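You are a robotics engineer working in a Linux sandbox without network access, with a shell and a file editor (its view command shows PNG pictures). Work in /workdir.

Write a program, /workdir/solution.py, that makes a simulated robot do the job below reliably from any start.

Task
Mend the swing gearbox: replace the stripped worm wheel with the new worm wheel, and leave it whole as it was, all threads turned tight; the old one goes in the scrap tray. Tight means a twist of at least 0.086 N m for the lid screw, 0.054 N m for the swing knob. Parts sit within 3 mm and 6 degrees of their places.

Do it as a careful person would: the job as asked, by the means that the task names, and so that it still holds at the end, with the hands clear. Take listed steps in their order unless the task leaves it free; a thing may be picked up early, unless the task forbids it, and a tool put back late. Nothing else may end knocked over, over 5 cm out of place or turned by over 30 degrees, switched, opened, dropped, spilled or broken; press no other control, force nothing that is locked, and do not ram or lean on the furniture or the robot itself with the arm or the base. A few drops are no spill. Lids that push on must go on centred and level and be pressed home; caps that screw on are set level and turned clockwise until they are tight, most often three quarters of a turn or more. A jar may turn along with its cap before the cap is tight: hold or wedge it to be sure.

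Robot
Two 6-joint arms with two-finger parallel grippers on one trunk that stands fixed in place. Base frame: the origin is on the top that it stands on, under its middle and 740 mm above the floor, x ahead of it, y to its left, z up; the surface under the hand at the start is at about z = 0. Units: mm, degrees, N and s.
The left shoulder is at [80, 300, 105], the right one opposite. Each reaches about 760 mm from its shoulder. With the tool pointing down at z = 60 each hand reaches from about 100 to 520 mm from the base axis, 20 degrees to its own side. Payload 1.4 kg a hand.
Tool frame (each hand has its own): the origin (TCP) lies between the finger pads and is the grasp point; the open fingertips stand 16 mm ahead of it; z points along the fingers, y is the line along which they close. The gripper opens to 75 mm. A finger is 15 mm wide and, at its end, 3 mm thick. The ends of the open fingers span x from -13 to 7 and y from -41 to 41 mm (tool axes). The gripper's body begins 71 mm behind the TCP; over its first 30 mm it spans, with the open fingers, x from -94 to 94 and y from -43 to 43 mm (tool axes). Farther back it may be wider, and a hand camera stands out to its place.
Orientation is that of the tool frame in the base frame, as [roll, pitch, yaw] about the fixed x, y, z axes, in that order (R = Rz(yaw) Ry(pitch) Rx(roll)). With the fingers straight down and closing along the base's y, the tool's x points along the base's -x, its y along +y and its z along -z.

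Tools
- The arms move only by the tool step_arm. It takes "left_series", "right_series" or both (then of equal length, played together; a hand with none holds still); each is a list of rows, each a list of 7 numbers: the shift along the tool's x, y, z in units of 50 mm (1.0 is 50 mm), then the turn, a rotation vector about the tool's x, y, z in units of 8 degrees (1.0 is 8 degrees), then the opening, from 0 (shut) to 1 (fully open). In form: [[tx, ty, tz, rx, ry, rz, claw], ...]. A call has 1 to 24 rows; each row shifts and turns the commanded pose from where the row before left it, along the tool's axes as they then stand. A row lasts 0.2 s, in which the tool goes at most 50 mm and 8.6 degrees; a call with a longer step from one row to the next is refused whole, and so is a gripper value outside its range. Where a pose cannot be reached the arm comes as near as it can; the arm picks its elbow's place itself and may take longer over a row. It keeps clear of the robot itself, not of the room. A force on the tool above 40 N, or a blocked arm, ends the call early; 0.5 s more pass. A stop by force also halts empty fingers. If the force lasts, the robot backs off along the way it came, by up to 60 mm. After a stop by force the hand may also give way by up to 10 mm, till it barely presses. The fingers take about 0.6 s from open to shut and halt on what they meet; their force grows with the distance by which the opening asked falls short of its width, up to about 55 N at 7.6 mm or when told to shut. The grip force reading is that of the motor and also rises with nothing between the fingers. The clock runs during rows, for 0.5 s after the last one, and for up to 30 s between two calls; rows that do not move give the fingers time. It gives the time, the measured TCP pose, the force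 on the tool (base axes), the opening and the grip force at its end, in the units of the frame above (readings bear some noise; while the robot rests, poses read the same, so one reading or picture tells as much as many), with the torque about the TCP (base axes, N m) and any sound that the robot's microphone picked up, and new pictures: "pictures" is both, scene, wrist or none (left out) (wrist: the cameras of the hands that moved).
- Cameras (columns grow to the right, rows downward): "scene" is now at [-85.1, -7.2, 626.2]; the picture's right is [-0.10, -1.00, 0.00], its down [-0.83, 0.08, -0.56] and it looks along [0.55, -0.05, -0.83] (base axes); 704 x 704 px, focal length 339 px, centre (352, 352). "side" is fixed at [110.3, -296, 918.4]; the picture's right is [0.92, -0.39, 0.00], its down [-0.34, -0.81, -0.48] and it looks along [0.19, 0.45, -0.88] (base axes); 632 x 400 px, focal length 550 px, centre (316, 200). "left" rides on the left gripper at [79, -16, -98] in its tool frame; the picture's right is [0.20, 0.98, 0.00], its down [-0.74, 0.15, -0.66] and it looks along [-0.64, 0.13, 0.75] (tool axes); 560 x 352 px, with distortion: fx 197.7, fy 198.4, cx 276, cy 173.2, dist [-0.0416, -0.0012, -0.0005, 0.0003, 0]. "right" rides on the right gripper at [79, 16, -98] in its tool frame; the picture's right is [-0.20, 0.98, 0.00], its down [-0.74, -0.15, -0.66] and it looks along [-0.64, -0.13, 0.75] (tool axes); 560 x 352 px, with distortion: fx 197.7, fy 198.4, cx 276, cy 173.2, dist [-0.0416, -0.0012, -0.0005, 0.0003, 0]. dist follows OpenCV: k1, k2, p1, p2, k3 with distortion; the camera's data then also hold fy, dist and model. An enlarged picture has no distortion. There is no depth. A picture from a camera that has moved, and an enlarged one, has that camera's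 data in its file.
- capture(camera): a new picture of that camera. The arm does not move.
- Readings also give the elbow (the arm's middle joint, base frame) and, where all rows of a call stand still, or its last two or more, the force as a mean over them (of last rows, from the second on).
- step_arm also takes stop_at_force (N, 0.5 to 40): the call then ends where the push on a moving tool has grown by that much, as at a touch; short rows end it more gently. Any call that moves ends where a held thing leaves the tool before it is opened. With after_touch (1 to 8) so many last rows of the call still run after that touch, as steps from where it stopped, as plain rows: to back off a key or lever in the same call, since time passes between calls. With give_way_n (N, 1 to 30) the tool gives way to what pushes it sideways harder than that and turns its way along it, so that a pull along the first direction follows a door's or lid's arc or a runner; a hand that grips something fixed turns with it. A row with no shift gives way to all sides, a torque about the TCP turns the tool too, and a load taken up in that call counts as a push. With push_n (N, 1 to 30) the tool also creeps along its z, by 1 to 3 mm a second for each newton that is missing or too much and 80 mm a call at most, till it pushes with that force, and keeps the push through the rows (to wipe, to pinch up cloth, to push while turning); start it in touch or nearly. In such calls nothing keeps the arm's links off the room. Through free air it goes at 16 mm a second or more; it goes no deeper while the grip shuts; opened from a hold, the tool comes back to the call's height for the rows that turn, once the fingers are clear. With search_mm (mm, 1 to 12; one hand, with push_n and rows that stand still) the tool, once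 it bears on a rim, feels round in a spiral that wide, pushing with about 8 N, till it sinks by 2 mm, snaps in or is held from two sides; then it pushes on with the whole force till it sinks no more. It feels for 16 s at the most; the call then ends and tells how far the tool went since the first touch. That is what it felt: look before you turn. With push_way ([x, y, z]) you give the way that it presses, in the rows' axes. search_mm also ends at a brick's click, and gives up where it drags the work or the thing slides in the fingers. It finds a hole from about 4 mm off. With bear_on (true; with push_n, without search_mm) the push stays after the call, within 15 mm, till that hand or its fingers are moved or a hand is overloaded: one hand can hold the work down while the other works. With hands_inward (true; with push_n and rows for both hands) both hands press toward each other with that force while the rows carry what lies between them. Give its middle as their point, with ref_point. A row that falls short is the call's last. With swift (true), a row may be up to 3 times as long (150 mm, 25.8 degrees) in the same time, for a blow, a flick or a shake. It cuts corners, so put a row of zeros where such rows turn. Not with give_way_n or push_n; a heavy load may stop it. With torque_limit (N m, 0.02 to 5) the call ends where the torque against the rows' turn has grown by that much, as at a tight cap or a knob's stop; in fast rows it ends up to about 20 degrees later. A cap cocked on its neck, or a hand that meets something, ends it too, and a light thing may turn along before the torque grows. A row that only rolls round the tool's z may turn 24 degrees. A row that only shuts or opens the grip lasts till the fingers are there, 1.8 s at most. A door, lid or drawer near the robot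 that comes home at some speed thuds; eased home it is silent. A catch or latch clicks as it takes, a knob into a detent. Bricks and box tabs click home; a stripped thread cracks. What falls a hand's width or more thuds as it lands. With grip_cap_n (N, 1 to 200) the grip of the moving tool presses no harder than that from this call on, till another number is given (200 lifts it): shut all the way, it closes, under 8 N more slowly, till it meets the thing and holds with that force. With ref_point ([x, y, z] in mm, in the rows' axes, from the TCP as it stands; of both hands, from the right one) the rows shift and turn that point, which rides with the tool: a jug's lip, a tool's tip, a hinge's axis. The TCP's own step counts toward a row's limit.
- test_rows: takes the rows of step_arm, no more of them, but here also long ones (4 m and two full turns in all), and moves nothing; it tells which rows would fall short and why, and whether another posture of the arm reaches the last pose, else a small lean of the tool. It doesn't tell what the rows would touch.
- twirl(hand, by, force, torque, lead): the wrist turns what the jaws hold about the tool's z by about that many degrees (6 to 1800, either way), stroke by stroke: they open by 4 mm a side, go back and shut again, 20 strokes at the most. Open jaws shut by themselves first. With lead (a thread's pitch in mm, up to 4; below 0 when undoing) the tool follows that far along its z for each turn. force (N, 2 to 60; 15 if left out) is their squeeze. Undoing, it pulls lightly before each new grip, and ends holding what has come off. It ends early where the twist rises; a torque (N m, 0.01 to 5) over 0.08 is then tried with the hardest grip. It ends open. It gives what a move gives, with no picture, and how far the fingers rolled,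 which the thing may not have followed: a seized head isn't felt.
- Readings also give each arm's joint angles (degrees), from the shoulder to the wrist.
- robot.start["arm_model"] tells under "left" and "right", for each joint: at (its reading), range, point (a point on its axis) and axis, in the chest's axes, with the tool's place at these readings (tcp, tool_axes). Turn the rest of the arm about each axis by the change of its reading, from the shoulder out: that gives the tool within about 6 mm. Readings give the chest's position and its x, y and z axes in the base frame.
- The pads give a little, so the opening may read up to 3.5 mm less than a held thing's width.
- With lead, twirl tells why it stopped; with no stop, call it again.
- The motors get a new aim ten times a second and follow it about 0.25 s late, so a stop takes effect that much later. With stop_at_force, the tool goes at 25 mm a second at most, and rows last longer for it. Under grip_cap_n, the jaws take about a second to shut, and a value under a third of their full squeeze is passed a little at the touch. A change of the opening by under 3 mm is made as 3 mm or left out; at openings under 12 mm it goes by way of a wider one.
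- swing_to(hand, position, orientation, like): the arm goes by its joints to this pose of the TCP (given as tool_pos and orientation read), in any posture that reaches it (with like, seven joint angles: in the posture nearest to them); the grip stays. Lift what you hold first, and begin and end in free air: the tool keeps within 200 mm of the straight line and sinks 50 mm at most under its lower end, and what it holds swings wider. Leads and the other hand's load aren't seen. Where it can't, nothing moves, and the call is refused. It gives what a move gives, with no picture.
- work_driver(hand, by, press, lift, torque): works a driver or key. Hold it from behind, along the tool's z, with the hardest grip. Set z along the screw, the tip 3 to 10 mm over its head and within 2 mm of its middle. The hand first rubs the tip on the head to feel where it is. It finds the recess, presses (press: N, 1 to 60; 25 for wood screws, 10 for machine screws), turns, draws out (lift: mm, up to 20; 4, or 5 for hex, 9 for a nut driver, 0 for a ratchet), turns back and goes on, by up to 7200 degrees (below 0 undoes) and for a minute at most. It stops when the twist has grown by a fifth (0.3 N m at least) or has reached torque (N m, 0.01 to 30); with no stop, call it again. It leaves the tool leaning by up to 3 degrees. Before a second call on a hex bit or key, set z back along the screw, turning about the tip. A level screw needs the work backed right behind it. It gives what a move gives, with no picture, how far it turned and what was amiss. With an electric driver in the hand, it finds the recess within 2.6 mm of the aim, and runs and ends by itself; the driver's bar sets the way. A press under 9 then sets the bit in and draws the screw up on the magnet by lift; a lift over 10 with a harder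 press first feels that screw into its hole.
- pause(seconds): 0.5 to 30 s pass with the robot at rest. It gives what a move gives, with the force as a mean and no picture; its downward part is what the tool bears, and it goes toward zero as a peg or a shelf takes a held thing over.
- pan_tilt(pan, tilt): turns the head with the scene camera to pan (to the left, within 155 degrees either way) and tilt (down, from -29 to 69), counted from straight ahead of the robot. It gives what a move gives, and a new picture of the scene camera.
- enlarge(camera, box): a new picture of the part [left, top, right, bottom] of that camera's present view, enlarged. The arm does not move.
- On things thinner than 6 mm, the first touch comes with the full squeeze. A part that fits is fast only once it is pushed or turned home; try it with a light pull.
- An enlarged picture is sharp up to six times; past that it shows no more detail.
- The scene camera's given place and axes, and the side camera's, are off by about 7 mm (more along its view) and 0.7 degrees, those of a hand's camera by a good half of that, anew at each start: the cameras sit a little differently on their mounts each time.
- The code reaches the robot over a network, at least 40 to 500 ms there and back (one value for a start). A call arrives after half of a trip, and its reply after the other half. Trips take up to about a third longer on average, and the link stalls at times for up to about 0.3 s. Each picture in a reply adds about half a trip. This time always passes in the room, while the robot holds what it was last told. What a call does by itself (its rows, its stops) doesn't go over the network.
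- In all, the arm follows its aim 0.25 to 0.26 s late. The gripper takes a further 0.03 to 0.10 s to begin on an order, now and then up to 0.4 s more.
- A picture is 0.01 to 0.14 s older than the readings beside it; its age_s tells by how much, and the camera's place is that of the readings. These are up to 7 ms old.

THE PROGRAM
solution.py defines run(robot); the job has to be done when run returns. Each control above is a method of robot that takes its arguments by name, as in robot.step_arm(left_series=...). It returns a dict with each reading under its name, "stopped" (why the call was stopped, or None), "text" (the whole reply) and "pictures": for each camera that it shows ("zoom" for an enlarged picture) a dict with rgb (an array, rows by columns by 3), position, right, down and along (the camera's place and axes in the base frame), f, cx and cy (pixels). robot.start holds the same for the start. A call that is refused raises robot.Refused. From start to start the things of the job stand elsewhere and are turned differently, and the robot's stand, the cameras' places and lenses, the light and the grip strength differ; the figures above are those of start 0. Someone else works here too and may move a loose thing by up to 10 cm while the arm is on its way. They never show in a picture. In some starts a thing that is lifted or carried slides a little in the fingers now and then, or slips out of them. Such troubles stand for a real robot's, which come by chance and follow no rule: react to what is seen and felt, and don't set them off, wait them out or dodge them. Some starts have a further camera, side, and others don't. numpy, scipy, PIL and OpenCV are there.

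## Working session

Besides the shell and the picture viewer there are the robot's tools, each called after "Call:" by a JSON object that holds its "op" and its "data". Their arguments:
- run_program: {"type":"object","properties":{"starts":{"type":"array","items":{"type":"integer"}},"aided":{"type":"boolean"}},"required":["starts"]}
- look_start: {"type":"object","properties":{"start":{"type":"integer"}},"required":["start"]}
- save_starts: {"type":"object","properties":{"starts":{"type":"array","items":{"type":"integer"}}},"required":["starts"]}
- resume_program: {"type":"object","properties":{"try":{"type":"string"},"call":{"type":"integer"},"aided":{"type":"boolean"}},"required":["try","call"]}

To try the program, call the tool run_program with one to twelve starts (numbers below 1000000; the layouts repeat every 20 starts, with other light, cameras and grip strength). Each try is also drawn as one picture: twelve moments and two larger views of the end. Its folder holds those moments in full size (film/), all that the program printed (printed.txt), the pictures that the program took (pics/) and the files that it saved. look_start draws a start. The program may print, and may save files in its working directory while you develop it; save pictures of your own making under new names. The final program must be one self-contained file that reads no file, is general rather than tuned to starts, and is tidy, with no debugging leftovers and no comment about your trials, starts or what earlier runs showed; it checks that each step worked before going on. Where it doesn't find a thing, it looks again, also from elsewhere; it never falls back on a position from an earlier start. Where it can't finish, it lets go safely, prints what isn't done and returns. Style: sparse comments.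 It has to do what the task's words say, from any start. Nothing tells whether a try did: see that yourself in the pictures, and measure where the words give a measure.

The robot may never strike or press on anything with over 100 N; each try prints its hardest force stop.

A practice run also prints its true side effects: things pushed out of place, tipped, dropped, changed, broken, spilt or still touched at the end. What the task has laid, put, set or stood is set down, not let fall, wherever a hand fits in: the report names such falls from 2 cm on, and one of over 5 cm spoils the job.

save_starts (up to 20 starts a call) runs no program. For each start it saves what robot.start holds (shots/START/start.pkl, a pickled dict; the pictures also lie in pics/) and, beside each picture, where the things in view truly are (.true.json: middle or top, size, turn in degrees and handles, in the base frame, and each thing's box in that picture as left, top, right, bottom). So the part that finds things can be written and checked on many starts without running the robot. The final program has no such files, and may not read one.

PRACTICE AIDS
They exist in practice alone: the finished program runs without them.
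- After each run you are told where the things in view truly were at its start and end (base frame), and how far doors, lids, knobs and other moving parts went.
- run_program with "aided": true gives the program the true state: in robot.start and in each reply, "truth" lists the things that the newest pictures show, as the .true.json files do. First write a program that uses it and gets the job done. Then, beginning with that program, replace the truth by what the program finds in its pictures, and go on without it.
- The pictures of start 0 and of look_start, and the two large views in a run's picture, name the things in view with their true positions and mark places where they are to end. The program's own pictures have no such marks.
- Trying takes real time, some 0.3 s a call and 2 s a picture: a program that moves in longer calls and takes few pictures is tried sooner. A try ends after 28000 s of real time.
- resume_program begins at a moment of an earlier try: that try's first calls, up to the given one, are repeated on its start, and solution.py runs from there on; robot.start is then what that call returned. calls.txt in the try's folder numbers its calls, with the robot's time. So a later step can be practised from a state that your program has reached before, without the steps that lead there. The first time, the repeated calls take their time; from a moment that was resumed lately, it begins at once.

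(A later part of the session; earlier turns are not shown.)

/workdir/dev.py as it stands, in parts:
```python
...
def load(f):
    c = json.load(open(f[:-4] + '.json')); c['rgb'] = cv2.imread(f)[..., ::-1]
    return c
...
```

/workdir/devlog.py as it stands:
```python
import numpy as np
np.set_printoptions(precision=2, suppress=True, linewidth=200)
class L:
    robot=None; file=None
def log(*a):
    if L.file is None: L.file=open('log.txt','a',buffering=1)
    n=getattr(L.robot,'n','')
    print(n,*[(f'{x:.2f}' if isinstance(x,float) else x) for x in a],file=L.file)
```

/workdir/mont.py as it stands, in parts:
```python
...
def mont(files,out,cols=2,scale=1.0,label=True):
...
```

```bash
cd /workdir && cat models.py
```

```text
from vis import *

BRIGHT, DARK, WOOD, CREAM = (1, 1, 1), (-1, -1, -1), (1, 0, -1), (0.2, 0.5, 1)
SLATE, RED = (-1, -0.5, 0.3), (0.5, -1, 0)
UP = vec(0, 0, 1)
BOARD_TOP, WHEEL_SEAT, LID_SEAT, SCREW_SEAT, KNOB_SEAT, SPINDLE_TOP = 12.0, 27.0, 32.6, 53.0, 56.0, 67.5
SPINDLE, POST, HOLDER = vec(-3, 24), vec(0, -38), vec(-25, -130)


def landmarks():
    s = Shape(2.5)
    s.rectangle((-75, 165), (-250, 250), 11.3, tint=WOOD, step=8, side=-1)
    s.rectangle((-75, 165), (-250, 250), 3.7, tint=WOOD, step=8, side=1, weight=0.3)
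    s.rectangle((-66, -47.9), (-55.1, 55.1), 12.1, tint=CREAM)
    s.block((-38.5, 38.5), (-62.5, 62.5), (12, 23))
    s.block((-28, 28), (-52, 52), (12, 36))
    return s


def bench():
    s = landmarks()
    x, y = (-38.55, 38.55), (-62.55, 62.55)
    s.rectangle(x, y, 23, side=-1, tint=DARK, weight=0.2)
    s.rectangle(x, y, 23, side=1, tint=BRIGHT, weight=0.3)
    s.rectangle(x, y, 12, side=1, tint=DARK, weight=0.3)
    x, y = HOLDER[0] + vec(-11, 11), HOLDER[1] + vec(-11, 11)
    s.rectangle(x, y, 25.7, side=-1, tint=DARK, weight=0.2)
    s.rectangle(x, y, 25.7, side=1, tint=BRIGHT, weight=0.3)
    s.circle((*HOLDER, 25.7), 2.85, tint=DARK)
    s.block(x, y, (12, 25.7))
    return s


def housing():
    """The open housing, in the board's frame."""
    s = Shape(2.0)
    s.rectangle((-27.95, 27.95), (-51.95, 51.95), 32.75)
    s.rectangle((-22.6, 22.6), (-46.6, 46.6), 37.6, weight=0.5)
    s.block((-28, 28), (-52, 52), (12, 32.5))
    s.step = 1.0
    s.circle((*POST, 50.3), 5.6)
    s.tube(POST, 5.6, (33, 50.3), weight=0.5)
    s.tube(SPINDLE, 2.75, (33, SPINDLE_TOP), weight=0)
    return s


def spindle():
    s = Shape(0.4)
    s.circle((*SPINDLE, 55.7), 3.5)
    s.circle((*SPINDLE, SPINDLE_TOP), 1.7, weight=0.5)
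    s.tube(SPINDLE, 2.73, (57.5, SPINDLE_TOP - 1))
    return s


def lid():
    s = Shape(2.0)
    x, y = (-28.05, 28.05), (-52, 52)
    s.rectangle(x, y, 20.15, side=-1, tint=SLATE)
    s.rectangle(x, y, 20.15, side=1, tint=BRIGHT, weight=0.5)
    s.rectangle(x, y, 0, side=1, tint=DARK, weight=0.5)
    s.block(x, y, (0, 20.15))
    s.circle((*SPINDLE, 20.15), 5.2, weight=0.5)
    s.tube(POST, 8.5, (20.2, 39), weight=0)
    return s


def screw():
    """The thumb screw's head."""
    s = Shape(0.6)
    s.circle((0, 0, 15.5), 8.15)
    s.tube((0, 0), 8.4, (0.5, 15), weight=0.5)
    return s


def knob():
    s = Shape(0.6)
    s.circle((0, 0, 26), 10.73, tint=SLATE)
    s.tube((0, 0), 11.2, (12.4, 25.5), weight=0.3)
    s.circle((0, 0, 12.4), 11.25, side=1, weight=0.2)
    s.circle((0, 0, 0), 7.3, side=1, tint=DARK)
    s.tube((0, 0), 7.3, (0, 12.4), tint=DARK)
    return s


def wheel():
    s = Shape(0.6)
    s.circle((0, 0, 20.8), 3.92, tint=DARK, weight=2)
    s.circle((0, 0, 20.8), 8.5, side=1, weight=0.3)
    s.circle((0, 0, 20.3), 9.0, side=-1)
    s.circle((0, 0, 7.8), 9.0, side=1)
    s.tube((0, 0), 9.0, (7.8, 20.3))
    s.tube((0, 0), 14.5, (0, 7.7), weight=0)
    return s


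def tray():
    s = Shape(3.0)
    for k in (1, -1):
        s.line((-42, 37.5 * k, 20.5), (42, 37.5 * k, 20.5), tint=RED)
        s.line((50 * k, -30, 20.5), (50 * k, 30, 20.5), tint=RED)
    s.block((-49, 49), (-36.5, 36.5), (0, 20))
    return s


def finger_outline(width):
    s = Shape(1.6)
    for side in (1, -1):
        def at(x, y, z):
            return x, side * (width / 2 + y), z
        front, back, heel = at(4.9, -0.2, 14.45), at(-7.8, -0.25, 13.55), at(-41.5, 1.35, -25)
        tip, knee, root = at(5.0, 2.7, 15.4), at(5.3, 7.6, -12.45), at(5.7, 16.7, -35)
        tint = (-1, -0.8, -0.4)
        s.line(back, heel, at(0, 8, -10), tint, weight=0.5)
        s.line(front, back, at(0, 8, 0), tint, step=2.5)
        s.line(front, tip, at(0, 2, -10), tint, weight=3)
        s.line(tip, knee, at(0, -5, 0), tint)
        s.line(knee, root, at(0, -5, -20), tint)
    return s


def gripper(width):
    s = Shape()
    for side in (1, -1):
        y = width / 2
        for part in ([(6.5, -1.2, 16.5), (6.5, 4, 16.5), (-9, -1.2, 16), (-9, 4, 16), (7, -1.2, -13), (7, 9, -13), (-33, -1.2, -13), (-33, 8, -13)],
                     [(7, -1.2, -12), (7, 9, -12), (-33, -1.2, -12), (-33, 8, -12), (9, -1.2, -72), (9, 30, -58), (9, 30, -72), (-85, 0, -72), (-85, 22, -72)]):
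            s.solid([(a, side * (y + b), c) for a, b, c in part])
    s.block((-95, 5), (-62, 62), (-110, -66))
    return s
```

```bash
cd /workdir && cat arm.py
```

```text
from models import *
from devlog import log

JOINTS = [0, 1, 3, 4, 5, 6]
OPEN = 75.0
FLIP = np.diag([-1.0, 1, -1])


def wrap(deg):
    return (deg + 180) % 360 - 180


def spin(deg):
    return rot(np.radians(deg) * UP)


def down(p, yaw, pitch=0.0):
    """Tool pose at p with the fingers down, pitched about their closing line."""
    return frame(p, spin(yaw) @ FLIP @ rot(vec(0, np.radians(pitch), 0)))


def raised(T, dz):
    return frame(dz * UP) @ T


def gap(A, B):
    """Shift and turn that lead from pose B to pose A."""
    return np.r_[A[:3, 3] - B[:3, 3], rotvec(A[:3, :3] @ B[:3, :3].T)]


def between(A, B, t):
    d = gap(B, A) * t
    return frame(A[:3, 3] + d[:3], rot(d[3:]) @ A[:3, :3])


class Chain:
    """Kinematics of one arm, as its motors read it."""

    def __init__(self, start, side):
        m, chest = start["arm_model"][side], vec(*start["chest position"])
        self.at = np.radians(m["at"])[JOINTS]
        self.limits = np.radians(np.array(m["range"])[JOINTS] + [2.0, -2.0])
        self.limits[2, 0] += np.radians(10)
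        self.points = np.array(m["point"])[JOINTS] + chest
        self.axes = unit(np.array(m["axis"])[JOINTS])
        self.tool = frame(chest + m["tcp"], Rotation.from_matrix(np.transpose(m["tool_axes"])).as_matrix())

    def pose(self, q, jacobian=False):
        T, axes, points = np.eye(4), [], []
        for R, a, p in zip(rot(self.axes * (q - self.at)[:, None]), self.axes, self.points):
            axes.append(T[:3, :3] @ a)
            points.append(apply(T, p))
            T = T @ frame(p - R @ p, R)
        T = T @ self.tool
        if jacobian:
            return T, np.vstack([np.cross(axes, T[:3, 3] - np.array(points)).T, np.transpose(axes)])
        return T

    def solve(self, goal, q, bounded=True):
        """Joint angles for a pose; at a joint's end the place is kept and the tool leans."""
        q = np.array(q, float)
        lo, hi = self.limits.T if bounded else (-9.0, 9.0)
        q = np.clip(q, lo, hi)
        w = vec(1, 1, 1, 20, 20, 20)
        for _ in range(40):
            T, J = self.pose(q, True)
            A, e = np.vstack([J * w[:, None], 1.5 * np.eye(6)]), np.r_[gap(goal, T) * w, np.zeros(6)]
            d = np.linalg.solve(A.T @ A, A.T @ e)
            if ((q + d < lo) | (q + d > hi)).any():
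                d = lsq_linear(A, e, (lo - q, hi - q), method="bvls").x
            q = q + d * min(1, 0.25 / max(np.abs(d).max(), 1e-9))
            if np.abs(d).max() < 2e-5:
                break
        return q


class Hand:
    """One arm, steered in the board's frame by what its camera sees.

    A Kalman filter holds how the true pose departs from the readings: joint offsets,
    joint play, and a shift and tilt of the arm's foot."""

    PLAY = np.radians([0.2, 0.15, 0.15, 0.15, 0.15, 0.2])
    BACKLASH = np.radians([0.17, 0.03, 0.02, 0.09, 0.06, 0.04])
    SLACK = np.radians([0.35, 0.9, 0.7, 0.44, 0.58, 0.65]) + BACKLASH
    SAG = np.radians([0, -0.12, -0.08, -0.08, 0, 0])

    def __init__(self, robot, side, board):
        self.robot, self.side, self.board = robot, side, board
        self.chain = Chain(robot.start, side)
        self.foot = frame(self.chain.points[0])
        self.error = np.zeros(17)
        self.cov = np.diag(np.r_[np.radians([1, 1.2, 1.2, 2.5, 2.5, 2.5]), self.PLAY, 10, 6, 4, np.radians([0.4, 0.8])] ** 2)
        self.lag = self.SAG + self.SLACK * [-1, 1, 1, -1, -1, -1]
        self.way, self.motors, self.command = np.zeros(6), None, None
        self.load = []
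        self.note(robot.start)
        self.command = self.read
        self.opening = OPEN
        self.fixed_at = self.q
        self.mount = self.told_mount = inv(self.read) @ View(robot.start["pictures"][side]).told

    def note(self, reply):
        s = self.side
        self.reply = reply
        self.read = frame(reply[s + "_tool_pos"], Rotation.from_euler("xyz", reply[s + "_orientation"], degrees=True).as_matrix())
        motors = self.chain.solve(self.read, np.radians(reply[s + "_joint angles"])[JOINTS], False)
        if self.command is not None:
            pull = (self.chain.solve(self.command, motors, False) - motors - self.SAG) / self.SLACK
            self.way = np.where(np.abs(motors - self.motors) > 0.002, np.clip(4 * pull, -1, 1), self.way)
        self.motors, self.q = motors, motors - self.BACKLASH * self.way
        self.width = reply[s + "_width"]
        return reply

    def stand(self, error):
        return inv(self.board) @ self.foot @ twist(np.r_[error[12:], 0]) @ inv(self.foot)

    def predict(self, q, error=None):
        e = self.error if error is None else error
        return self.stand(e) @ self.chain.pose(q + e[:6] + e[6:12])

    @property
    def pose(self):
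        return self.predict(self.q)

    def joints_for(self, goal, seed=None):
        """Motor angles that truly bring the tool to goal."""
        offset = self.error[:6] + self.error[6:12]
        seed = self.q if seed is None else seed
        ideal = self.chain.solve(inv(self.stand(self.error)) @ goal, seed + offset, False) - offset
        lo, hi = self.chain.limits.T
        if ((ideal > lo) & (ideal < hi)).all():
            return ideal
        q = np.clip(ideal, lo, hi)
        for _ in range(3):
            now, d = self.chain.pose(q), gap(self.board @ goal, self.board @ self.predict(q))
            q = self.chain.solve(frame(now[:3, 3] + d[:3], rot(d[3:]) @ now[:3, :3]), q)
        return q

    def learn(self, seen, spread):
        """Take in a measured tool pose with its covariance."""
        keep = np.ones(17)
        keep[6:12] = np.exp(-np.abs(self.q - self.fixed_at).max() / 0.1 - 0.2)
        self.fixed_at = self.q
        self.error *= keep
        self.cov *= np.outer(keep, keep)
        self.cov[6:12, 6:12] += np.diag(self.PLAY ** 2 * (1 - keep[6] ** 2))
        prior = self.error.copy()
        h = np.r_[np.full(12, 1e-4), 0.01, 0.01, 0.01, 1e-4, 1e-4]
        for _ in range(2):
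            now = self.pose
            H = np.column_stack([gap(self.predict(self.q, self.error + h * e), now) / (h @ e) for e in np.eye(17)])
            K = self.cov @ H.T @ np.linalg.inv(H @ self.cov @ H.T + spread)
            self.error = prior + K @ (gap(seen, now) + H @ (self.error - prior))
        self.cov = self.cov - K @ H @ self.cov

    def rows_through(self, poses, opening):
        rows = []
        for T in poses:
            d = inv(self.command) @ T
            n = int(max(1, np.ceil(np.linalg.norm(d[:3, 3]) / 48), np.ceil(np.degrees(np.linalg.norm(rotvec(d[:3, :3]))) / 8.3)))
            start = self.command
            for i in range(1, n + 1):
                step = between(start, T, i / n)
                d = inv(self.command) @ step
                rows.append([float(v) for v in (*d[:3, 3] / 50, *np.degrees(rotvec(d[:3, :3])) / 8, opening / OPEN)])
                self.command = step
        return rows

    def send(self, poses, opening=None, **options):
        """Play commanded poses, a row each. Returns why the arm stopped, if it did."""
        self.opening = self.opening if opening is None else float(np.clip(opening, 0, OPEN))
        return self.play(self.rows_through(poses, self.opening), **options)

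    def play(self, rows, **options):
        for i in range(0, len(rows), 24):
            reply = self.note(self.robot.step_arm(**{self.side + "_series": rows[i:i + 24]}, **options))
            if reply["stopped"]:
                self.command = self.read
                return reply["stopped"]
        return None

    def anchor(self):
        """Steps are relative and their small errors add up; this sets the commanded pose anew."""
        T = self.aim(self.q + self.SAG)
        try:
            reply = self.robot.swing_to(hand=self.side, position=T[:3, 3].tolist(), like=self.reply[self.side + "_joint angles"],
                                        orientation=Rotation.from_matrix(T[:3, :3]).as_euler("xyz", degrees=True).tolist())
        except self.robot.Refused:
            log('anchor refused')
            return
        self.command = T
        self.note(reply)

    def aim(self, q):
        return self.chain.pose(np.clip(q, *self.chain.limits.T))

    def bearing(self, p):
        """Yaw at which the wrist's roll is in the middle of its range."""
        d = np.asarray(p)[:2] - (inv(self.board) @ self.foot)[:2, 3]
        return np.degrees(np.arctan2(d[1], d[0]))

    def split(self, T):
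        """Place, yaw and lean of a tool pose."""
        R, mid = T[:3, :3] @ FLIP, self.bearing(T[:3, 3])
        yaw = mid + wrap(np.degrees(np.arctan2(R[1, 0] - R[0, 1], R[0, 0] + R[1, 1])) - mid)
        return np.r_[T[:3, 3], yaw, np.degrees(rotvec(R @ spin(-yaw)))[:2]]

    def trace(self, poses):
        path = [self.q]
        for T in poses:
            path.append(self.joints_for(T, path[-1]))
        return path[1:]

    def line(self, A, B, step):
        a, b = self.split(A), self.split(B)
        n = int(max(1, np.ceil(np.linalg.norm((b - a)[:3]) / step), np.ceil(np.linalg.norm((b - a)[3:]) / 7.9)))
        return [frame(c[:3], rot(np.radians([*c[4:], 0])) @ spin(c[3]) @ FLIP) for c in np.linspace(a, b, n + 1)[1:]]

    def follow(self, poses, opening=None, **options):
        """Pass through true poses, with each joint's aim ahead of it by its friction."""
        path = np.array([self.q] + self.trace(poses))
        way = np.clip(np.diff(path, axis=0) / np.radians(0.1), -1, 1)
        return self.send([self.aim(q) for q in path[1:] + self.SAG + self.SLACK * way], opening, **options)

    def go(self, *goals, step=25.0, **options):
        stops = [self.pose, *goals]
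        return self.follow([T for A, B in zip(stops, goals) for T in self.line(A, B, step)], **options)

    def stroke(self, goal, rise=15.0, opening=None):
        """Come down on goal so that friction holds each joint back by the same amount every time."""
        top = raised(goal, rise)
        q = self.joints_for(top)
        back = self.joints_for(raised(top, 6), q) + np.radians([1.2, -2.6, 0, 0, 1.8, 2.0])
        if self.pose[2, 3] < top[2, 3] - 3:
            self.go(top, step=8, opening=opening)
        path = [back, back, (back + q) / 2, q] + self.trace(self.line(top, goal, 5.0))
        stop = self.send([self.aim(q + self.lag) for q in path + path[-1:]], opening)
        if not stop:
            self.lag = self.chain.solve(self.command, self.q, False) - self.q
        return stop

    def sink(self, goal, step=3.0, **options):
        """Carry a stroke on downward."""
        path = self.trace(self.line(self.pose, goal, step))
        return self.send([self.aim(q + self.lag) for q in path], **options)

    def shut(self, force):
        """Grip, with the joints' aims set where the arm stands."""
        rows = self.rows_through([self.aim(self.q + self.SAG)], self.opening)
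        self.opening = 0.0
        return self.play(rows + self.rows_through([self.command], 0.0), grip_cap_n=force)

    def release(self, opening):
        self.load = []
        self.send([self.command], opening)
        self.anchor()

    def picture(self, box=None):
        if box is None:
            view = View(self.robot.capture(camera=self.side)["pictures"][self.side])
        else:
            view = View(self.robot.enlarge(camera=self.side, box=[float(v) for v in box])["pictures"]["zoom"])
        return self.place(view)

    def place(self, view):
        """Put a picture where the hand's camera now is thought to be."""
        tool = self.pose
        view.pose = tool @ self.mount @ inv(self.read @ self.told_mount) @ view.told
        view.covers = [(gripper(self.width), tool)] + [(shape, tool @ T) for shape, T in self.load]
        return view

    def fix(self, view, things, wide=False):
        """Measure the true pose against the board; False if the board wasn't recognised."""
        scene, here = bench().among(things), np.eye(4)
        share = 0.0
        if not wide:
            found, share, cov = fit(view, scene, here, (2, 2, 2, 0.6, 0.6, 0.6), reach=5)
        if share < 0.72:
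            marks = landmarks().among(things)
            S = sweep(view, marks, here, 30 if wide else 12, (-6, -3, 0, 3, 6) if wide else (0,))
            S = fit(view, marks, S, (12, 12, 12, 4, 4, 4), reach=16, rounds=4)[0]
            other = fit(view, scene, S, (3, 3, 3, 1, 1, 1), reach=4)
            if other[1] > share + 0.03:
                found, share, cov = other
        self.share = share  # dev
        if share < 0.58:
            return False
        tool = inv(found) @ self.pose
        A = np.eye(6)
        A[:3, 3:] = np.cross(np.eye(3), tool[:3, 3]).T
        self.learn(tool, A @ cov @ A.T + np.diag(vec(0.05, 0.05, 0.05, 3e-4, 3e-4, 3e-4) ** 2))
        self.place(view)
        return True

    def calibrate(self):
        """Find where the camera sits by the outline of the fingers."""
        seen = []
        for opening in (50, OPEN):
            self.send([self.command] * 4, opening)
            view = self.picture((176, 105, 376, 231))
            view.pose, view.covers = inv(self.read) @ view.told, []
            seen.append((view, finger_outline(self.width)))
        T = frame(apply(sweep(*seen[-1], np.eye(4), 42, blur=3.0), 10 * UP) - 10 * UP)
        T = fit(*seen[-1], T, (4, 3, 4, 0.2, 0.2, 0.2), reach=16, rounds=4)[0]
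        fits = [fit(*pair, T, (2, 2, 2, 0.1, 0.1, 0.1), reach=4) for pair in seen]
        log('calib', [(f[0][:3, 3], round(f[1], 2)) for f in fits])
        if min(f[1] for f in fits) < 0.6:
            return False
        self.mount = inv(between(fits[0][0], fits[1][0], 0.5)) @ self.told_mount
        return True
```

```bash
cd /workdir && cat devlog.py dev.py mont.py; echo ------; cat ex.py; echo ------; cat solution.py
```

```text
import numpy as np
np.set_printoptions(precision=2, suppress=True, linewidth=200)
class L:
    robot=None; file=None
def log(*a):
    if L.file is None: L.file=open('log.txt','a',buffering=1)
    n=getattr(L.robot,'n','')
    print(n,*[(f'{x:.2f}' if isinstance(x,float) else x) for x in a],file=L.file)
from models import *
import json
from devlog import *
np.set_printoptions(precision=2, suppress=True, linewidth=200)
def canvas(view, scale=2):
    return cv2.resize(np.clip(255*(view.rgb[..., ::-1]/255.)**0.7,0,255).astype(np.uint8), None, fx=scale, fy=scale, interpolation=cv2.INTER_CUBIC)
def draw(view, shape, T, scale=2, im=None, col=(0,255,0)):
    if im is None: im = canvas(view, scale)
    rows, u, n = visible_edges(view, shape, T)
    for p in u:
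        cv2.circle(im, (int((p[0]*scale-0.5)*8), int((p[1]*scale-0.5)*8)), 5, col, -1, cv2.LINE_AA, 3)
    return im
def load(f):
    c = json.load(open(f[:-4] + '.json')); c['rgb'] = cv2.imread(f)[..., ::-1]
    return c
def show(r,h,tag=''):
    print(tag,'t',r['time'],r[h+'_tool_pos'],r[h+'_orientation'],'F',r[h+'_contact_force'],'T',r[h+'_ft_torque'],'w',r[h+'_width'],r[h+'_finger_force'],'q',r[h+'_joint angles'],r['stopped'] or '')
def extra(r):
    keys=('left_','right_','chest','time','head','pictures')
    return ' | '.join(l for l in r['text'].split('\n') if not l.startswith(keys))
def pr(T):
    return f"{T[:3,3]} lean {np.degrees(T[:2,2]*np.sign(T[2,2]))} yaw {np.degrees(np.arctan2(-T[0,1],T[1,1])):.1f}"
import pickle, os
class Counted:
    """dev wrapper: counts calls for checkpoints"""
    def __init__(self, robot, n=0):
        self._r=robot; self.n=n; self.start=robot.start; self.Refused=robot.Refused; self.truth={}; L.robot=self
    def __getattr__(self, k):
        if k.startswith('_'): raise AttributeError(k)
        f=getattr(self._r,k)
        def g(**a):
            self.n+=1
            r=f(**a)
            if isinstance(r,dict):
                if r.get('truth') and r.get('pictures'): self.truth.update({t['name']:t for t in r['truth']})
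                e=' '.join(l for l in extra(r).split(' | ') if 'joints allow' not in l and not l.startswith(('truth','stopped')) and l.strip())
                if k!='enlarge' and k!='capture' and (e or r.get('stopped')): log('   >>',k,r.get('stopped') or '',e[:200])
            return r
        return g
    def __getstate__(self): return {'n':self.n,'start':self.start,'truth':self.truth}
    def __setstate__(self,d): self.__dict__.update(d)
def ckpt(robot,name,obj):
    pickle.dump((robot,obj),open(f'ck_{name}.pkl','wb')); log(f'[ckpt {name} call {robot.n}]')
def restore(real,path):
    robot,obj=pickle.load(open('/workdir/runs/'+path,'rb')); robot._r=real; robot.Refused=real.Refused; L.robot=robot
    return robot,obj
import sys, cv2, numpy as np
def mont(files,out,cols=2,scale=1.0,label=True):
    ims=[cv2.imread(f) if isinstance(f,str) else f for f in files]
    ims=[cv2.resize(i,None,fx=scale,fy=scale,interpolation=cv2.INTER_AREA if scale<1 else cv2.INTER_CUBIC) for i in ims]
    H=max(i.shape[0] for i in ims);W=max(i.shape[1] for i in ims)
    rows=(len(ims)+cols-1)//cols
    g=np.zeros((rows*H,cols*W,3),np.uint8)
    for k,i in enumerate(ims):
        y,x=k//cols*H,k%cols*W
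        g[y:y+i.shape[0],x:x+i.shape[1]]=i
        if label and isinstance(files[k],str): cv2.putText(g,files[k].split('/')[-1][:-4],(x+3,y+14),0,0.45,(0,255,255),1)
    cv2.imwrite(out,g)
if __name__=='__main__':
    mont(sys.argv[4:],sys.argv[1],int(sys.argv[2]),float(sys.argv[3]))
------
from arm import *
from dev import *
DB=np.radians([0.35,1.25,0.65,0.45,0.55,0.65]); BIAS=np.radians([0,-0.25,-0.1,0,-0.1,0])
def align(H,S,goal,tol=0.5,n=5,**k):
    for i in range(n):
        H.stroke(goal,**k); pred=H.pose; v=H.fix(S); e=gap(goal,H.pose)
        if np.linalg.norm(e[:2])<tol and abs(e[2])<1.5: break
    print('  align',i,'err',e[:3],np.degrees(e[3:]),round(H.share,2))
def arc(H,xy,z0,z1,y0,y1,**k):
    n=int(np.ceil(abs(y1-y0)/7.0)); q=H.q; path=[]
    for i in range(n+1):
        q=H.joints_for(down((*xy,z0+(z1-z0)*i/n),y0+(y1-y0)*i/n),q); path.append(q)
    path=np.array(path); v=np.gradient(path,axis=0)
    cmd=path+BIAS+DB*np.clip(v/np.radians(0.15),-1,1)
    return H.send([H.chain.pose(c) for c in cmd[1:]],**k)
def tr(H,*names,cam=None):
    t=[t for t in H.robot.capture(camera=cam or H.side)['truth'] if any(n in t['name'] for n in names)]
    return [(x['name'][-7:],list(np.array(x['centre'])-H.board[:3,3]),x['yaw'],x['tilt']) for x in t].__repr__().replace('np.float64','').replace('.0)','').replace('(','').replace(')','')
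def ft(H):
    r=H.reply; h=H.side
    return f"w {H.width} F {r[h+'_contact_force']} T {r[h+'_ft_torque']} {r['stopped'] or ''} "+' '.join(l for l in extra(r).split(' | ') if 'joints allow' not in l)
def snap(H,S,name,pt,half=45):
    v=H.fix(S)
    if v is None: print('nofix',name); v=H.picture(); v.pose=H.pose@H.mount
    u=v.project(vec(*pt)); u=np.clip(u,[half*1.6,half],[560-half*1.6,352-half])
    z=H.picture((u[0]-half*1.6,u[1]-half,u[0]+half*1.6,u[1]+half)); z.pose=v.pose@inv(v.told)@z.told
    v.slopes={}; z.slopes={}
    pickle.dump((v,z,H.pose,H.width,H.mount),open(f'snap_{name}.pkl','wb'))
    cv2.imwrite(f'z_{name}.png',z.rgb[...,::-1])
def st(H,name='screw'):
    t=[t for t in H.robot.capture(camera=H.side)['truth'] if name in t['name']]
    if not t: return None
    t=t[0]
    return (int(t['yaw']),int(t['centre'][2]),t['tilt'])
def turn(H,xy,by,dz=0,step=7,T=None,**k):
    T=H.pose if T is None else T; n=int(np.ceil(abs(by)/step)); C=frame((*xy,0))
    return H.follow([C@frame((0,0,dz*t),spin(by*t))@inv(C)@T for t in np.arange(1,n+1)/n],**k)
------
import sys
sys.path.insert(0,'/workdir')
from ex import *
def run(real):
    robot,H=restore(real,'022_start7/ck_t11.pkl')
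    P=(0,-38); z=71.5; h='right'
    for f in (15,25,32,40,50,200):
        H.jaws(36); H.anchor(); H.go(down((*P,z),100)); H.jaws(0,f); s1=st(H)
        turn(H,P,-30,0,step=3); t1=H.reply[h+'_ft_torque'][2]; e1=extra(H.reply)
        turn(H,P,-40,0,step=3)
        print(f,H.reply[h+'_finger_force'],s1,st(H),t1,ft(H),e1 if 'sound' in e1 or 'crack' in e1 else '')
    H.jaws(36); H.anchor(); H.go(down((*P,z),100)); turn(H,P,-30,0,step=3); print('free',ft(H))
    H.go(down((*P,110),70))
```

```bash
cd /workdir && ls shots/0 shots/0/pics && cat shots/0/pics/*scene.true.json | head -c 3500; echo; cat t17.py; ls runs; ls runs/023_start7 runs/022_start7 | head -60
```

```text
shots/0:
pics
start.pkl

shots/0/pics:
000_left.json
000_left.png
000_left.true.json
000_right.json
000_right.png
000_right.true.json
000_scene.json
000_scene.png
000_scene.true.json
000_side.json
000_side.png
000_side.true.json
{"time_s": 0.0, "things": [{"name": "new worm wheel", "centre": [198.0, -11.0, 23.0], "size": [32.0, 32.0, 21.0], "yaw": 170.0, "tilt": 0, "foot_top_z": [12.0, 33.0], "box": [331, 395, 348, 412]}, {"name": "gearbox lid", "centre": [270.0, 5.0, 43.0], "size": [104.0, 56.0, 21.0], "yaw": -90.0, "tilt": 0, "foot_top_z": [32.0, 53.0], "box": [302, 350, 356, 383]}, {"name": "lid screw", "centre": [270.0, -33.0, 55.0], "size": [17.0, 17.0, 28.0], "yaw": -90.0, "tilt": 0, "foot_top_z": [41.0, 69.0], "box": [343, 354, 352, 365]}, {"name": "swing knob", "centre": [267.0, 29.0, 69.0], "size": [23.0, 23.0, 26.0], "yaw": -90.0, "tilt": 0, "foot_top_z": [56.0, 82.0], "box": [309, 353, 322, 368]}, {"name": "scrap", "top": [373.0, 68.0, 16.0], "size": [94.0, 69.0], "yaw": 143.0}, {"name": "scrap tray", "centre": [373.0, 68.0, 23.0], "size": [100.0, 75.0, 22.0], "yaw": 143.0, "tilt": 0, "foot_top_z":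 [12.0, 34.0], "box": [272, 310, 324, 358]}, {"name": "gearbox housing", "centre": [270.0, 12.0, 40.0], "size": [118.0, 56.0, 55.0], "yaw": -90.0, "tilt": 0, "foot_top_z": [12.0, 67.0], "box": [297, 363, 356, 386]}, {"name": "gearbox board", "centre": [315.0, 5.0, 13.0], "size": [500.0, 240.0, 26.0], "yaw": -90.0, "tilt": 0, "foot_top_z": [0.0, 26.0], "box": [203, 307, 456, 420]}, {"name": "gearbox leaflet", "centre": [595.0, 5.0, 133.0], "size": [420.0, 193.0, 265.0], "yaw": -90.0, "tilt": 0, "foot_top_z": [0.0, 265.0], "box": [212, 153, 412, 302]}]}
# offline: board location and loose things from the start picture
from dev import *
import glob
for s in range(20):
    st=pickle.load(open(f'shots/{s}/start.pkl','rb')); v=View(st['pictures']['scene'])
    T=json.load(open(glob.glob(f'shots/{s}/pics/*scene.true.json')[0])); T=T if isinstance(T,list) else T.get('things',T)
    d={t['name']:np.array(t['centre']) for t in T}
    def col(p):
        u=v.project(p); return v.sample(cv2.blur(v.image,(3,3)),u[None,None])[0,0].round().astype(int)
    G=d['gearbox lid']*[1,1,0]
    print(s,'wood',col(G+[60,-120,12]),'mat',col(G+[-120,0,0]),'tray',col(d['scrap tray']*[1,1,0]+[0,0,16]),'lid',col(G+[5,-5,52]),st['head pan, tilt'])
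002_start0
003_start5
004_start5
005_start0
006_start0
007_start0
008_start0
009_start0
009_start11
009_start12
009_start15
009_start7
009_start9
010_start7
011_start7
012_start7
013_start7
014_start7
015_start7
016_start7
017_start7
018_start7
019_start1
019_start11
019_start3
019_start4
020_start7
021_start7
022_start7
023_start7
runs/022_start7:
calls.txt
ck_pre.pkl
ck_t0.pkl
ck_t1.pkl
ck_t10.pkl
ck_t11.pkl
ck_t2.pkl
ck_t3.pkl
ck_t4.pkl
ck_t5.pkl
ck_t6.pkl
ck_t7.pkl
ck_t8.pkl
ck_t9.pkl
film
film.png
pics
printed.txt
solution.py

runs/023_start7:
calls.txt
film
film.png
pics
printed.txt
solution.py
```

View /workdir/start0/pics/000_scene.png

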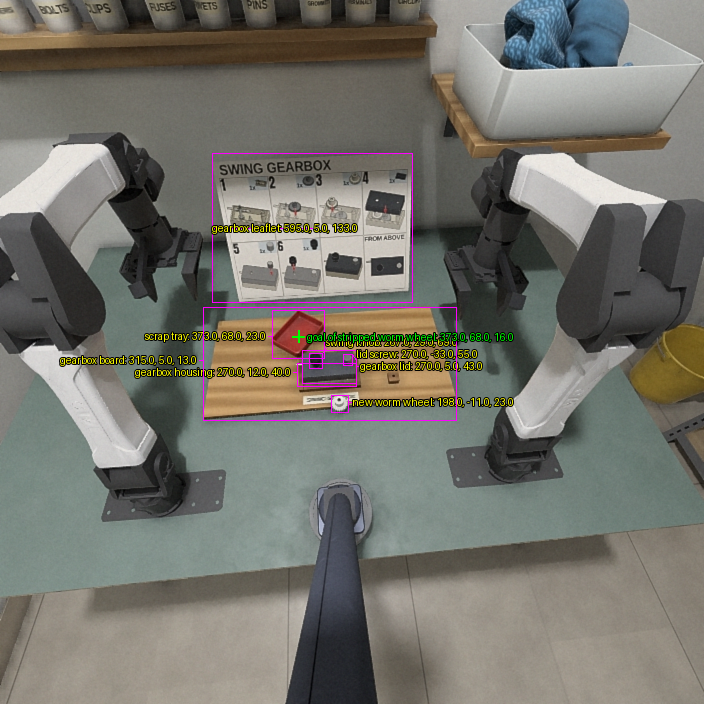

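```bash
cd /workdir && for r in 019_start1 020_start7 021_start7 022_start7; do echo "=== $r"; cat runs/$r/solution.py; done; echo; head -c 2500 runs/021_start7/printed.txt
```

```text
=== 019_start1
import sys
sys.path.insert(0,'/workdir')
from ex import *
def run(robot):
    r=robot.start
    G=np.array([t['centre'] for t in r['truth'] if t['name']=='gearbox lid'][0])*[1,1,0]
    H=Hand(robot,'right',frame(G)); h='right'
    S=lid(bench(),32.5)
    b=H.bearing((0,0))
    H.go(down((0,-60,125),b)); H.fix(S,wide=True)
    H.calibrate(); H.fix(S)
    for P in ((0,-30,110),):
        q0=H.joints_for(down(P,b)); out=[]
        d=np.radians([3,-3,-3,3,3,3])
        for s in (1,-1,1,-1):
            H.send([H.aim(q0-s*d),H.aim(q0-s*d),H.aim(q0-s*d),H.aim(q0-s*d*2/3),H.aim(q0-s*d/3),H.aim(q0),H.aim(q0)])
            lag=q0-H.q
            v=H.fix(S); tool=v.pose@inv(H.mount)
            if not out: st=H.stand(H.error)
            out.append((lag,H.chain.solve(inv(st)@tool,H.q,False)-H.q))
        o=np.degrees(np.array(out))
        sg=np.sign(d)
        print('slack',(o[0,0]-o[1,0])/2*sg,(o[2,0]-o[3,0])/2*sg,'sag',o[:,0].mean(0))
        print('play ',(o[0,1]-o[1,1])/2*sg,(o[2,1]-o[3,1])/2*sg,'off',o[:,1].mean(0))
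=== 020_start7
import sys
sys.path.insert(0,'/workdir')
from ex import *
def st(H):
    t=[t for t in H.robot.capture(camera=H.side)['truth'] if 'screw' in t['name']][0]
    return (int(t['yaw']),int(t['centre'][2]),t['tilt'])
def turn(H,xy,by,dz=0,step=7,**k):
    T=H.pose; n=int(np.ceil(abs(by)/step)); C=frame((*xy,0))
    return H.follow([C@frame((0,0,dz*t),spin(by*t))@inv(C)@T for t in np.arange(1,n+1)/n],**k)
def run(real):
    robot,(H,z)=restore(real,'015_start7/ck_stuck.pkl')
    H.way=np.zeros(6); H.motors=H.q
    S=bench(); h='right'; H.fix(S)
    P=(-0.7,-37.3)
    H.jaws(36); H.stroke(down((*P,74),100)); H.jaws(0,25); print(pr(H.pose),st(H))
    for a in (10,20,30,60):
        turn(H,P,-a,-1); s1=st(H); turn(H,P,a+15,0); s2=st(H);print(a,s1,s2,ft(H),pr(H.pose))
        turn(H,P,-15)
    ckpt(robot,'pre',H)
    z=74
    for k in range(13):
        H.jaws(36); H.go(down((*P,z),145)); H.jaws(0,25); s1=st(H)
        y0=H.split(H.pose)[3]
        stop=turn(H,P,-180,-0.4,torque_limit=0.12); z-=0.3
        print(k,s1,st(H),round(H.split(H.pose)[3]-y0),H.pose[:3,3],ft(H))
        ckpt(robot,f't{k}',H)
=== 021_start7
import sys
sys.path.insert(0,'/workdir')
from ex import *
def run(robot):
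    r=robot.start
    G=np.array([t['centre'] for t in r['truth'] if t['name']=='gearbox lid'][0])*[1,1,0]
    H=Hand(robot,'right',frame(G)); h='right'
    P=(0,-38,125); b=H.bearing(P)
    def probe(tag):
        lag=H.lag.copy(); o=[]
        for i in range(2):
            H.lag=lag.copy(); H.stroke(down(P,b)); o.append(np.r_[gap(H.read,H.command)[:3],np.degrees(gap(H.read,H.command)[3:])])
        H.lag=lag; print(tag,np.mean(o,0))
    H.go(down(P,b)); probe('start')
    for k in range(2):
        for i in range(5):
            H.go(down(P,b+90)); H.go(down(P,b-90))
        H.go(down(P,b)); probe('arcs')
    for i in range(10): H.send([H.command],40); H.send([H.command],70)
    probe('jaws')
    for i in range(5): H.send([H.command],0,grip_cap_n=25); H.send([H.command],40)
    probe('shut')
    print(robot.test_rows(right_series=[[0,0,0,0,0,0,1]])['text'][:400])
    e=Rotation.from_matrix(H.command[:3,:3]).as_euler('xyz',degrees=True)
    r=H.note(robot.swing_to(hand=h,position=list(H.command[:3,3]),orientation=list(e))); print(extra(r),r['time'])
    probe('swing')
=== 022_start7
import sys
sys.path.insert(0,'/workdir')
from ex import *
def st(H):
    t=[t for t in H.robot.capture(camera=H.side)['truth'] if 'screw' in t['name']][0]
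    return (int(t['yaw']),int(t['centre'][2]),t['tilt'])
def turn(H,xy,by,dz=0,step=7,T=None,**k):
    T=H.pose if T is None else T; n=int(np.ceil(abs(by)/step)); C=frame((*xy,0))
    return H.follow([C@frame((0,0,dz*t),spin(by*t))@inv(C)@T for t in np.arange(1,n+1)/n],**k)
def run(real):
    robot,(H,z)=restore(real,'015_start7/ck_stuck.pkl')
    H.way=np.zeros(6); H.motors=H.q
    S=bench(); h='right'; H.fix(S)
    P=(-0.7,-37.3)
    H.send([H.command],36); a=H.pose; H.anchor(); print('anchor',gap(H.pose,a)[:3],H.reply['time'],H.width)
    H.lag=H.SAG+H.SLACK*[-1,1,1,-1,-1,-1]
    H.stroke(down((*P,74),100)); print(pr(H.pose)); H.jaws(0,25); print(pr(H.pose),st(H))
    for a in (10,20,30,60):
        turn(H,P,-a,-1,T=down((*P,74),100)); s1=st(H); turn(H,P,a+15,0,T=down((*P,74),100-a)); s2=st(H);print(a,s1,s2,ft(H),pr(H.pose))
        turn(H,P,-15,T=down((*P,74),115))
    ckpt(robot,'pre',H)
    z=74
    for k in range(12):
        H.jaws(36); H.anchor(); H.go(down((*P,z),145)); H.jaws(0,25); s1=st(H)
        y0=H.split(H.pose)[3]; p0=H.pose[:3,3]
        stop=turn(H,P,-180,-0.4,torque_limit=0.12); z-=0.3
        print(k,s1,st(H),round(H.split(H.pose)[3]-y0),p0,H.pose[:3,3],ft(H)[:7],ft(H)[-100:].split('T')[-1])
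        ckpt(robot,f't{k}',H)

start [ 0.26 -0.2   4.93  0.04 -0.94 -0.36]
arcs [ 0.91 -0.95  5.08  0.15 -0.9   0.09]
arcs [ 0.61 -1.35  3.58  0.08 -0.98 -0.16]
jaws [ 0.56 -1.5   3.98 -0.06 -0.84 -0.06]
shut [ 0.26 -1.4   4.53  0.08 -0.83 -0.16]
every row is in reach
 218.8
swing [ 0.16  0.2   4.98  0.18 -0.94 -0.31]
```

```bash
cd /workdir && python3 - <<'E'
import cv2,glob,numpy as np
ims=[]
for s in range(20):
    im=cv2.imread(f'shots/{s}/pics/000_scene.png')[270:470,170:560]
    im=im.copy(); cv2.putText(im,str(s),(3,14),0,0.5,(0,255,255),1); ims.append(im)
from mont import mont
mont(ims,'pics/all_scene.png',4,1.0)
E
```

```text
(no output)
```

View /workdir/pics/all_scene.png

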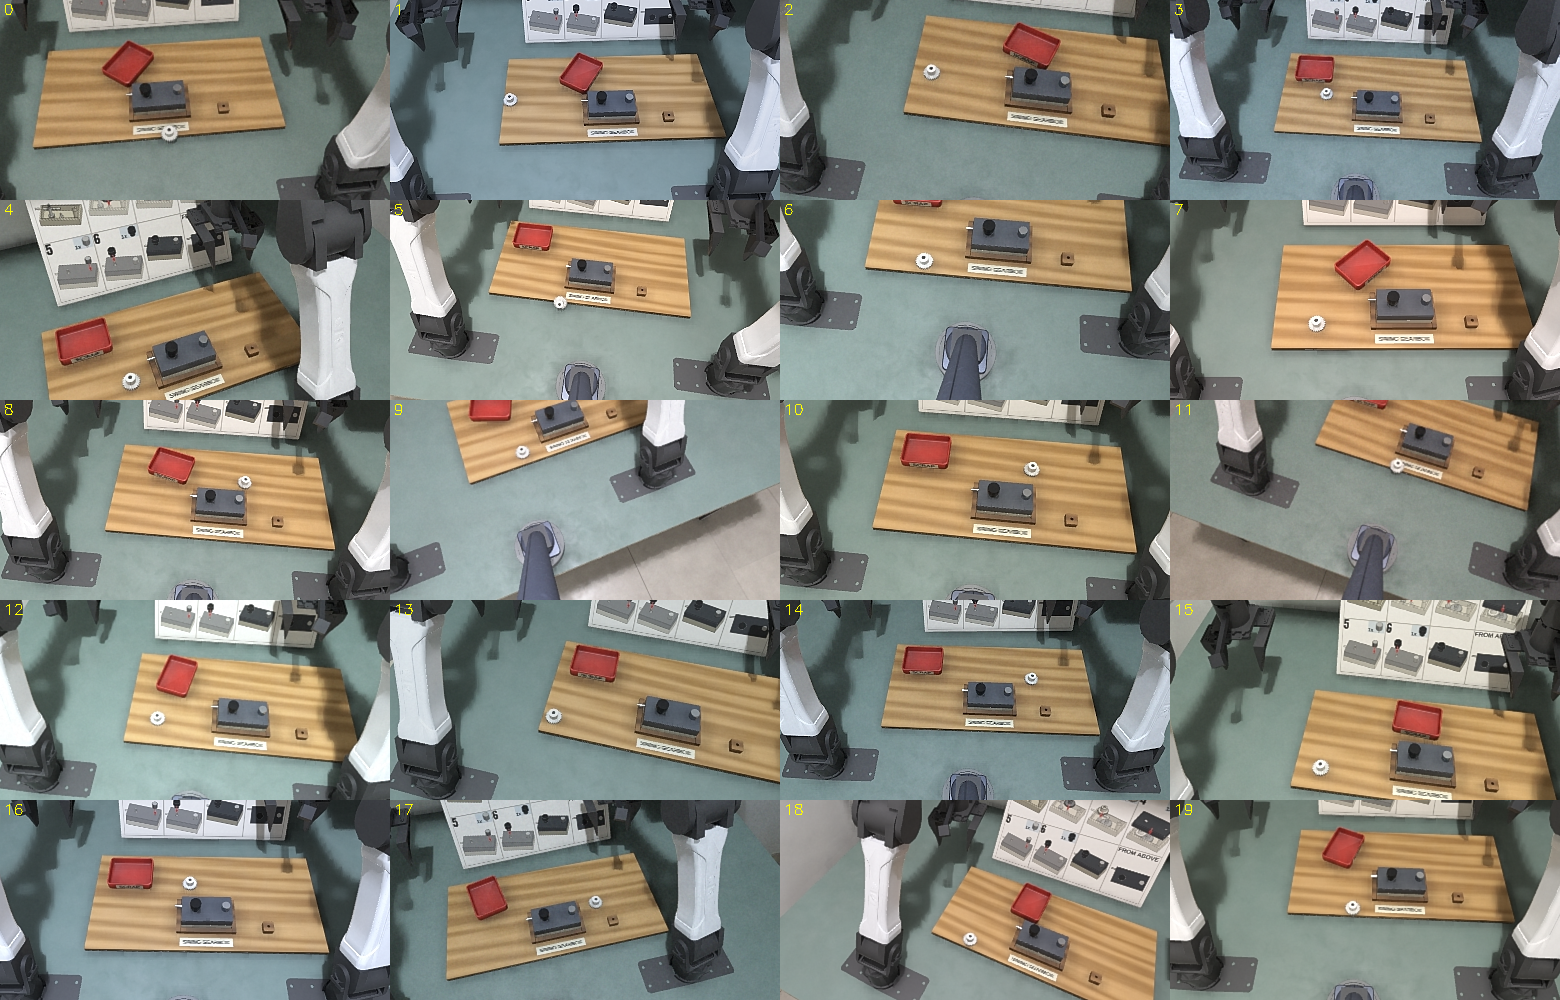

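```bash
cd /workdir && sed -i "s/for t in T}/for t in T if 'centre' in t}/" t17.py && sed -i "s/,st\['head pan, tilt'\])/,'wheel',col(d['new worm wheel']+[0,-11,-3]),'label',col(G+[-50,-50,12]),'knob',col(d['swing knob']+[0,0,13]),st['head pan, tilt'])/" t17.py && python3 t17.py; ls runs/016_start7/pics runs/017_start7/pics runs/018_start7/pics | head -40; grep -l "scene" runs/*/calls.txt; python3 -c "
import pickle;st=pickle.load(open('shots/0/start.pkl','rb'));print([k for k in st]);print({k:(v if k!='rgb' else v.shape) for k,v in st['pictures']['scene'].items()})"
```

```text
0 wood [190 153 106] mat [126 140 134] tray [172  63  55] lid [84 88 94] wheel [213 208 203] label [215 207 187] knob [37 37 37] [-5.5, 56.3]
1 wood [177 147 110] mat [131 153 163] tray [178  72  73] lid [ 87  95 113] wheel [154 140 124] label [182 164 144] knob [39 43 50] [-2.0, 53.5]
2 wood [168 132  89] mat [125 141 139] tray [174  67  61] lid [82 86 96] wheel [148 137 121] label [234 228 209] knob [36 36 38] [7.1, 58.3]
3 wood [175 142 103] mat [130 152 159] tray [179  74  75] lid [ 84  92 109] wheel [157 142 130] label [143 120  96] knob [46 48 53] [3.4, 58.4]
4 wood [165 127  79] mat [129 146 141] tray [180  75  70] lid [87 91 99] wheel [221 213 198] label [86 62 39] knob [129 113  95] [-19.8, 47.8]
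5 wood [200 154 102] mat [154 168 161] tray [205  80  72] lid [108 110 117] wheel [107 116 111] label [247 241 220] knob [35 34 35] [6.8, 59.6]
6 wood [197 161 113] mat [138 156 153] tray [201  79  73] lid [ 90  96 105] wheel [170 140 103] label [195 169 131] knob [39 40 43] [5.3, 68.3]
7 wood [212 161 104] mat [159 168 159] tray [207  90  84] lid [107 106 113] wheel [245 235 217] label [97 66 41] knob [159 128  99] [-0.5, 59.4]
8 wood [193 148  94] mat [151 166 161] tray [207  86  80] lid [100 103 113] wheel [199 197 192] label [118  89  61] knob [125 114 106] [5.1, 59.4]
9 wood [218 176 126] mat [155 172 171] tray [210  80  75] lid [ 99 102 115] wheel [219 192 165] label [205 173 138] knob [51 51 55] [-21.7, 68.7]
10 wood [179 140  91] mat [142 158 149] tray [194  75  66] lid [ 95  98 103] wheel [160 121  76] label [193 162 121] knob [49 49 49] [6.8, 59.2]
11 wood [190 142  91] mat [134 143 135] tray [181  70  63] lid [95 93 97] wheel [185 170 152] label [84 58 36] knob [196 152 105] [18.5, 68.5]
12 wood [237 202 144] mat [162 188 184] tray [214  86  79] lid [111 121 132] wheel [251 251 249] label [245 242 231] knob [51 55 57] [5.3, 57.1]
13 wood [160 129  84] mat [124 146 145] tray [174  75  71] lid [74 82 90] wheel [142 148 149] label [116  94  67] knob [102 100  99] [12.2, 56.2]
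14 wood [126 111  90] mat [124 145 146] tray [170  71  67] lid [ 82  91 102] wheel [210 216 217] label [177 181 173] knob [28 30 34] [2.4, 58.8]
15 wood [201 161 106] mat [144 161 152] tray [197  80  72] lid [ 91  96 101] wheel [188 149  98] label [181 145  97] knob [ 96 101 106] [8.3, 48.7]
16 wood [209 176 133] mat [140 163 172] tray [193  81  81] lid [ 93 102 119] wheel [199 187 176] label [218 207 191] knob [43 46 51] [1.4, 57.2]
17 wood [176 149 106] mat [123 144 146] tray [167  71  69] lid [ 80  88 100] wheel [206 211 213] label [147 132 110] knob [35 38 41] [-12.6, 55.6]
18 wood [194 150 100] mat [142 155 151] tray [195  78  73] lid [ 94  95 104] wheel [217 214 213] label [189 164 135] knob [42 40 41] [25.5, 51.3]
19 wood [190 150  98] mat [137 152 142] tray [189  76  67] lid [89 91 97] wheel [189 159 122] label [167 136  99] knob [47 45 44] [2.8, 59.2]
runs/016_start7/pics:
398_right.json
398_right.png
402_right.json
402_right.png
405_right.json
405_right.png
407_right.json
407_right.png
409_right.json
409_right.png
411_right.json
411_right.png
413_right.json
413_right.png
414_right.json
414_right.png
415_scene.json
415_scene.png
417_right.json
417_right.png
418_right.json
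418_right.png
419_scene.json
419_scene.png
421_right.json
421_right.png
422_right.json
422_right.png
423_right.json
423_right.png
424_zoom.json
424_zoom.png
425_scene.json
425_scene.png
427_right.json
427_right.png
428_right.json
428_right.png
429_scene.json
['stopped', 'text', 'time', 'left_tool_pos', 'left_orientation', 'left_contact_force', 'left_ft_torque', 'left_width', 'left_finger_force', 'left_joint angles', 'left_elbow', 'right_tool_pos', 'right_orientation', 'right_contact_force', 'right_ft_torque', 'right_width', 'right_finger_force', 'right_joint angles', 'right_elbow', 'chest position', 'chest axes', 'head pan, tilt', 'pictures', 'arm_model']
{'position': array([-85.1,  -7.2, 626.2]), 'right': array([-0.0964, -0.9953,  0.    ]), 'down': array([-0.8277,  0.0802, -0.5554]), 'along': array([ 0.5528, -0.0536, -0.8316]), 'f': 339.2, 'cx': 352.0, 'cy': 352.0, 'age_s': 0.122, 'rgb': (704, 704, 3)}
```

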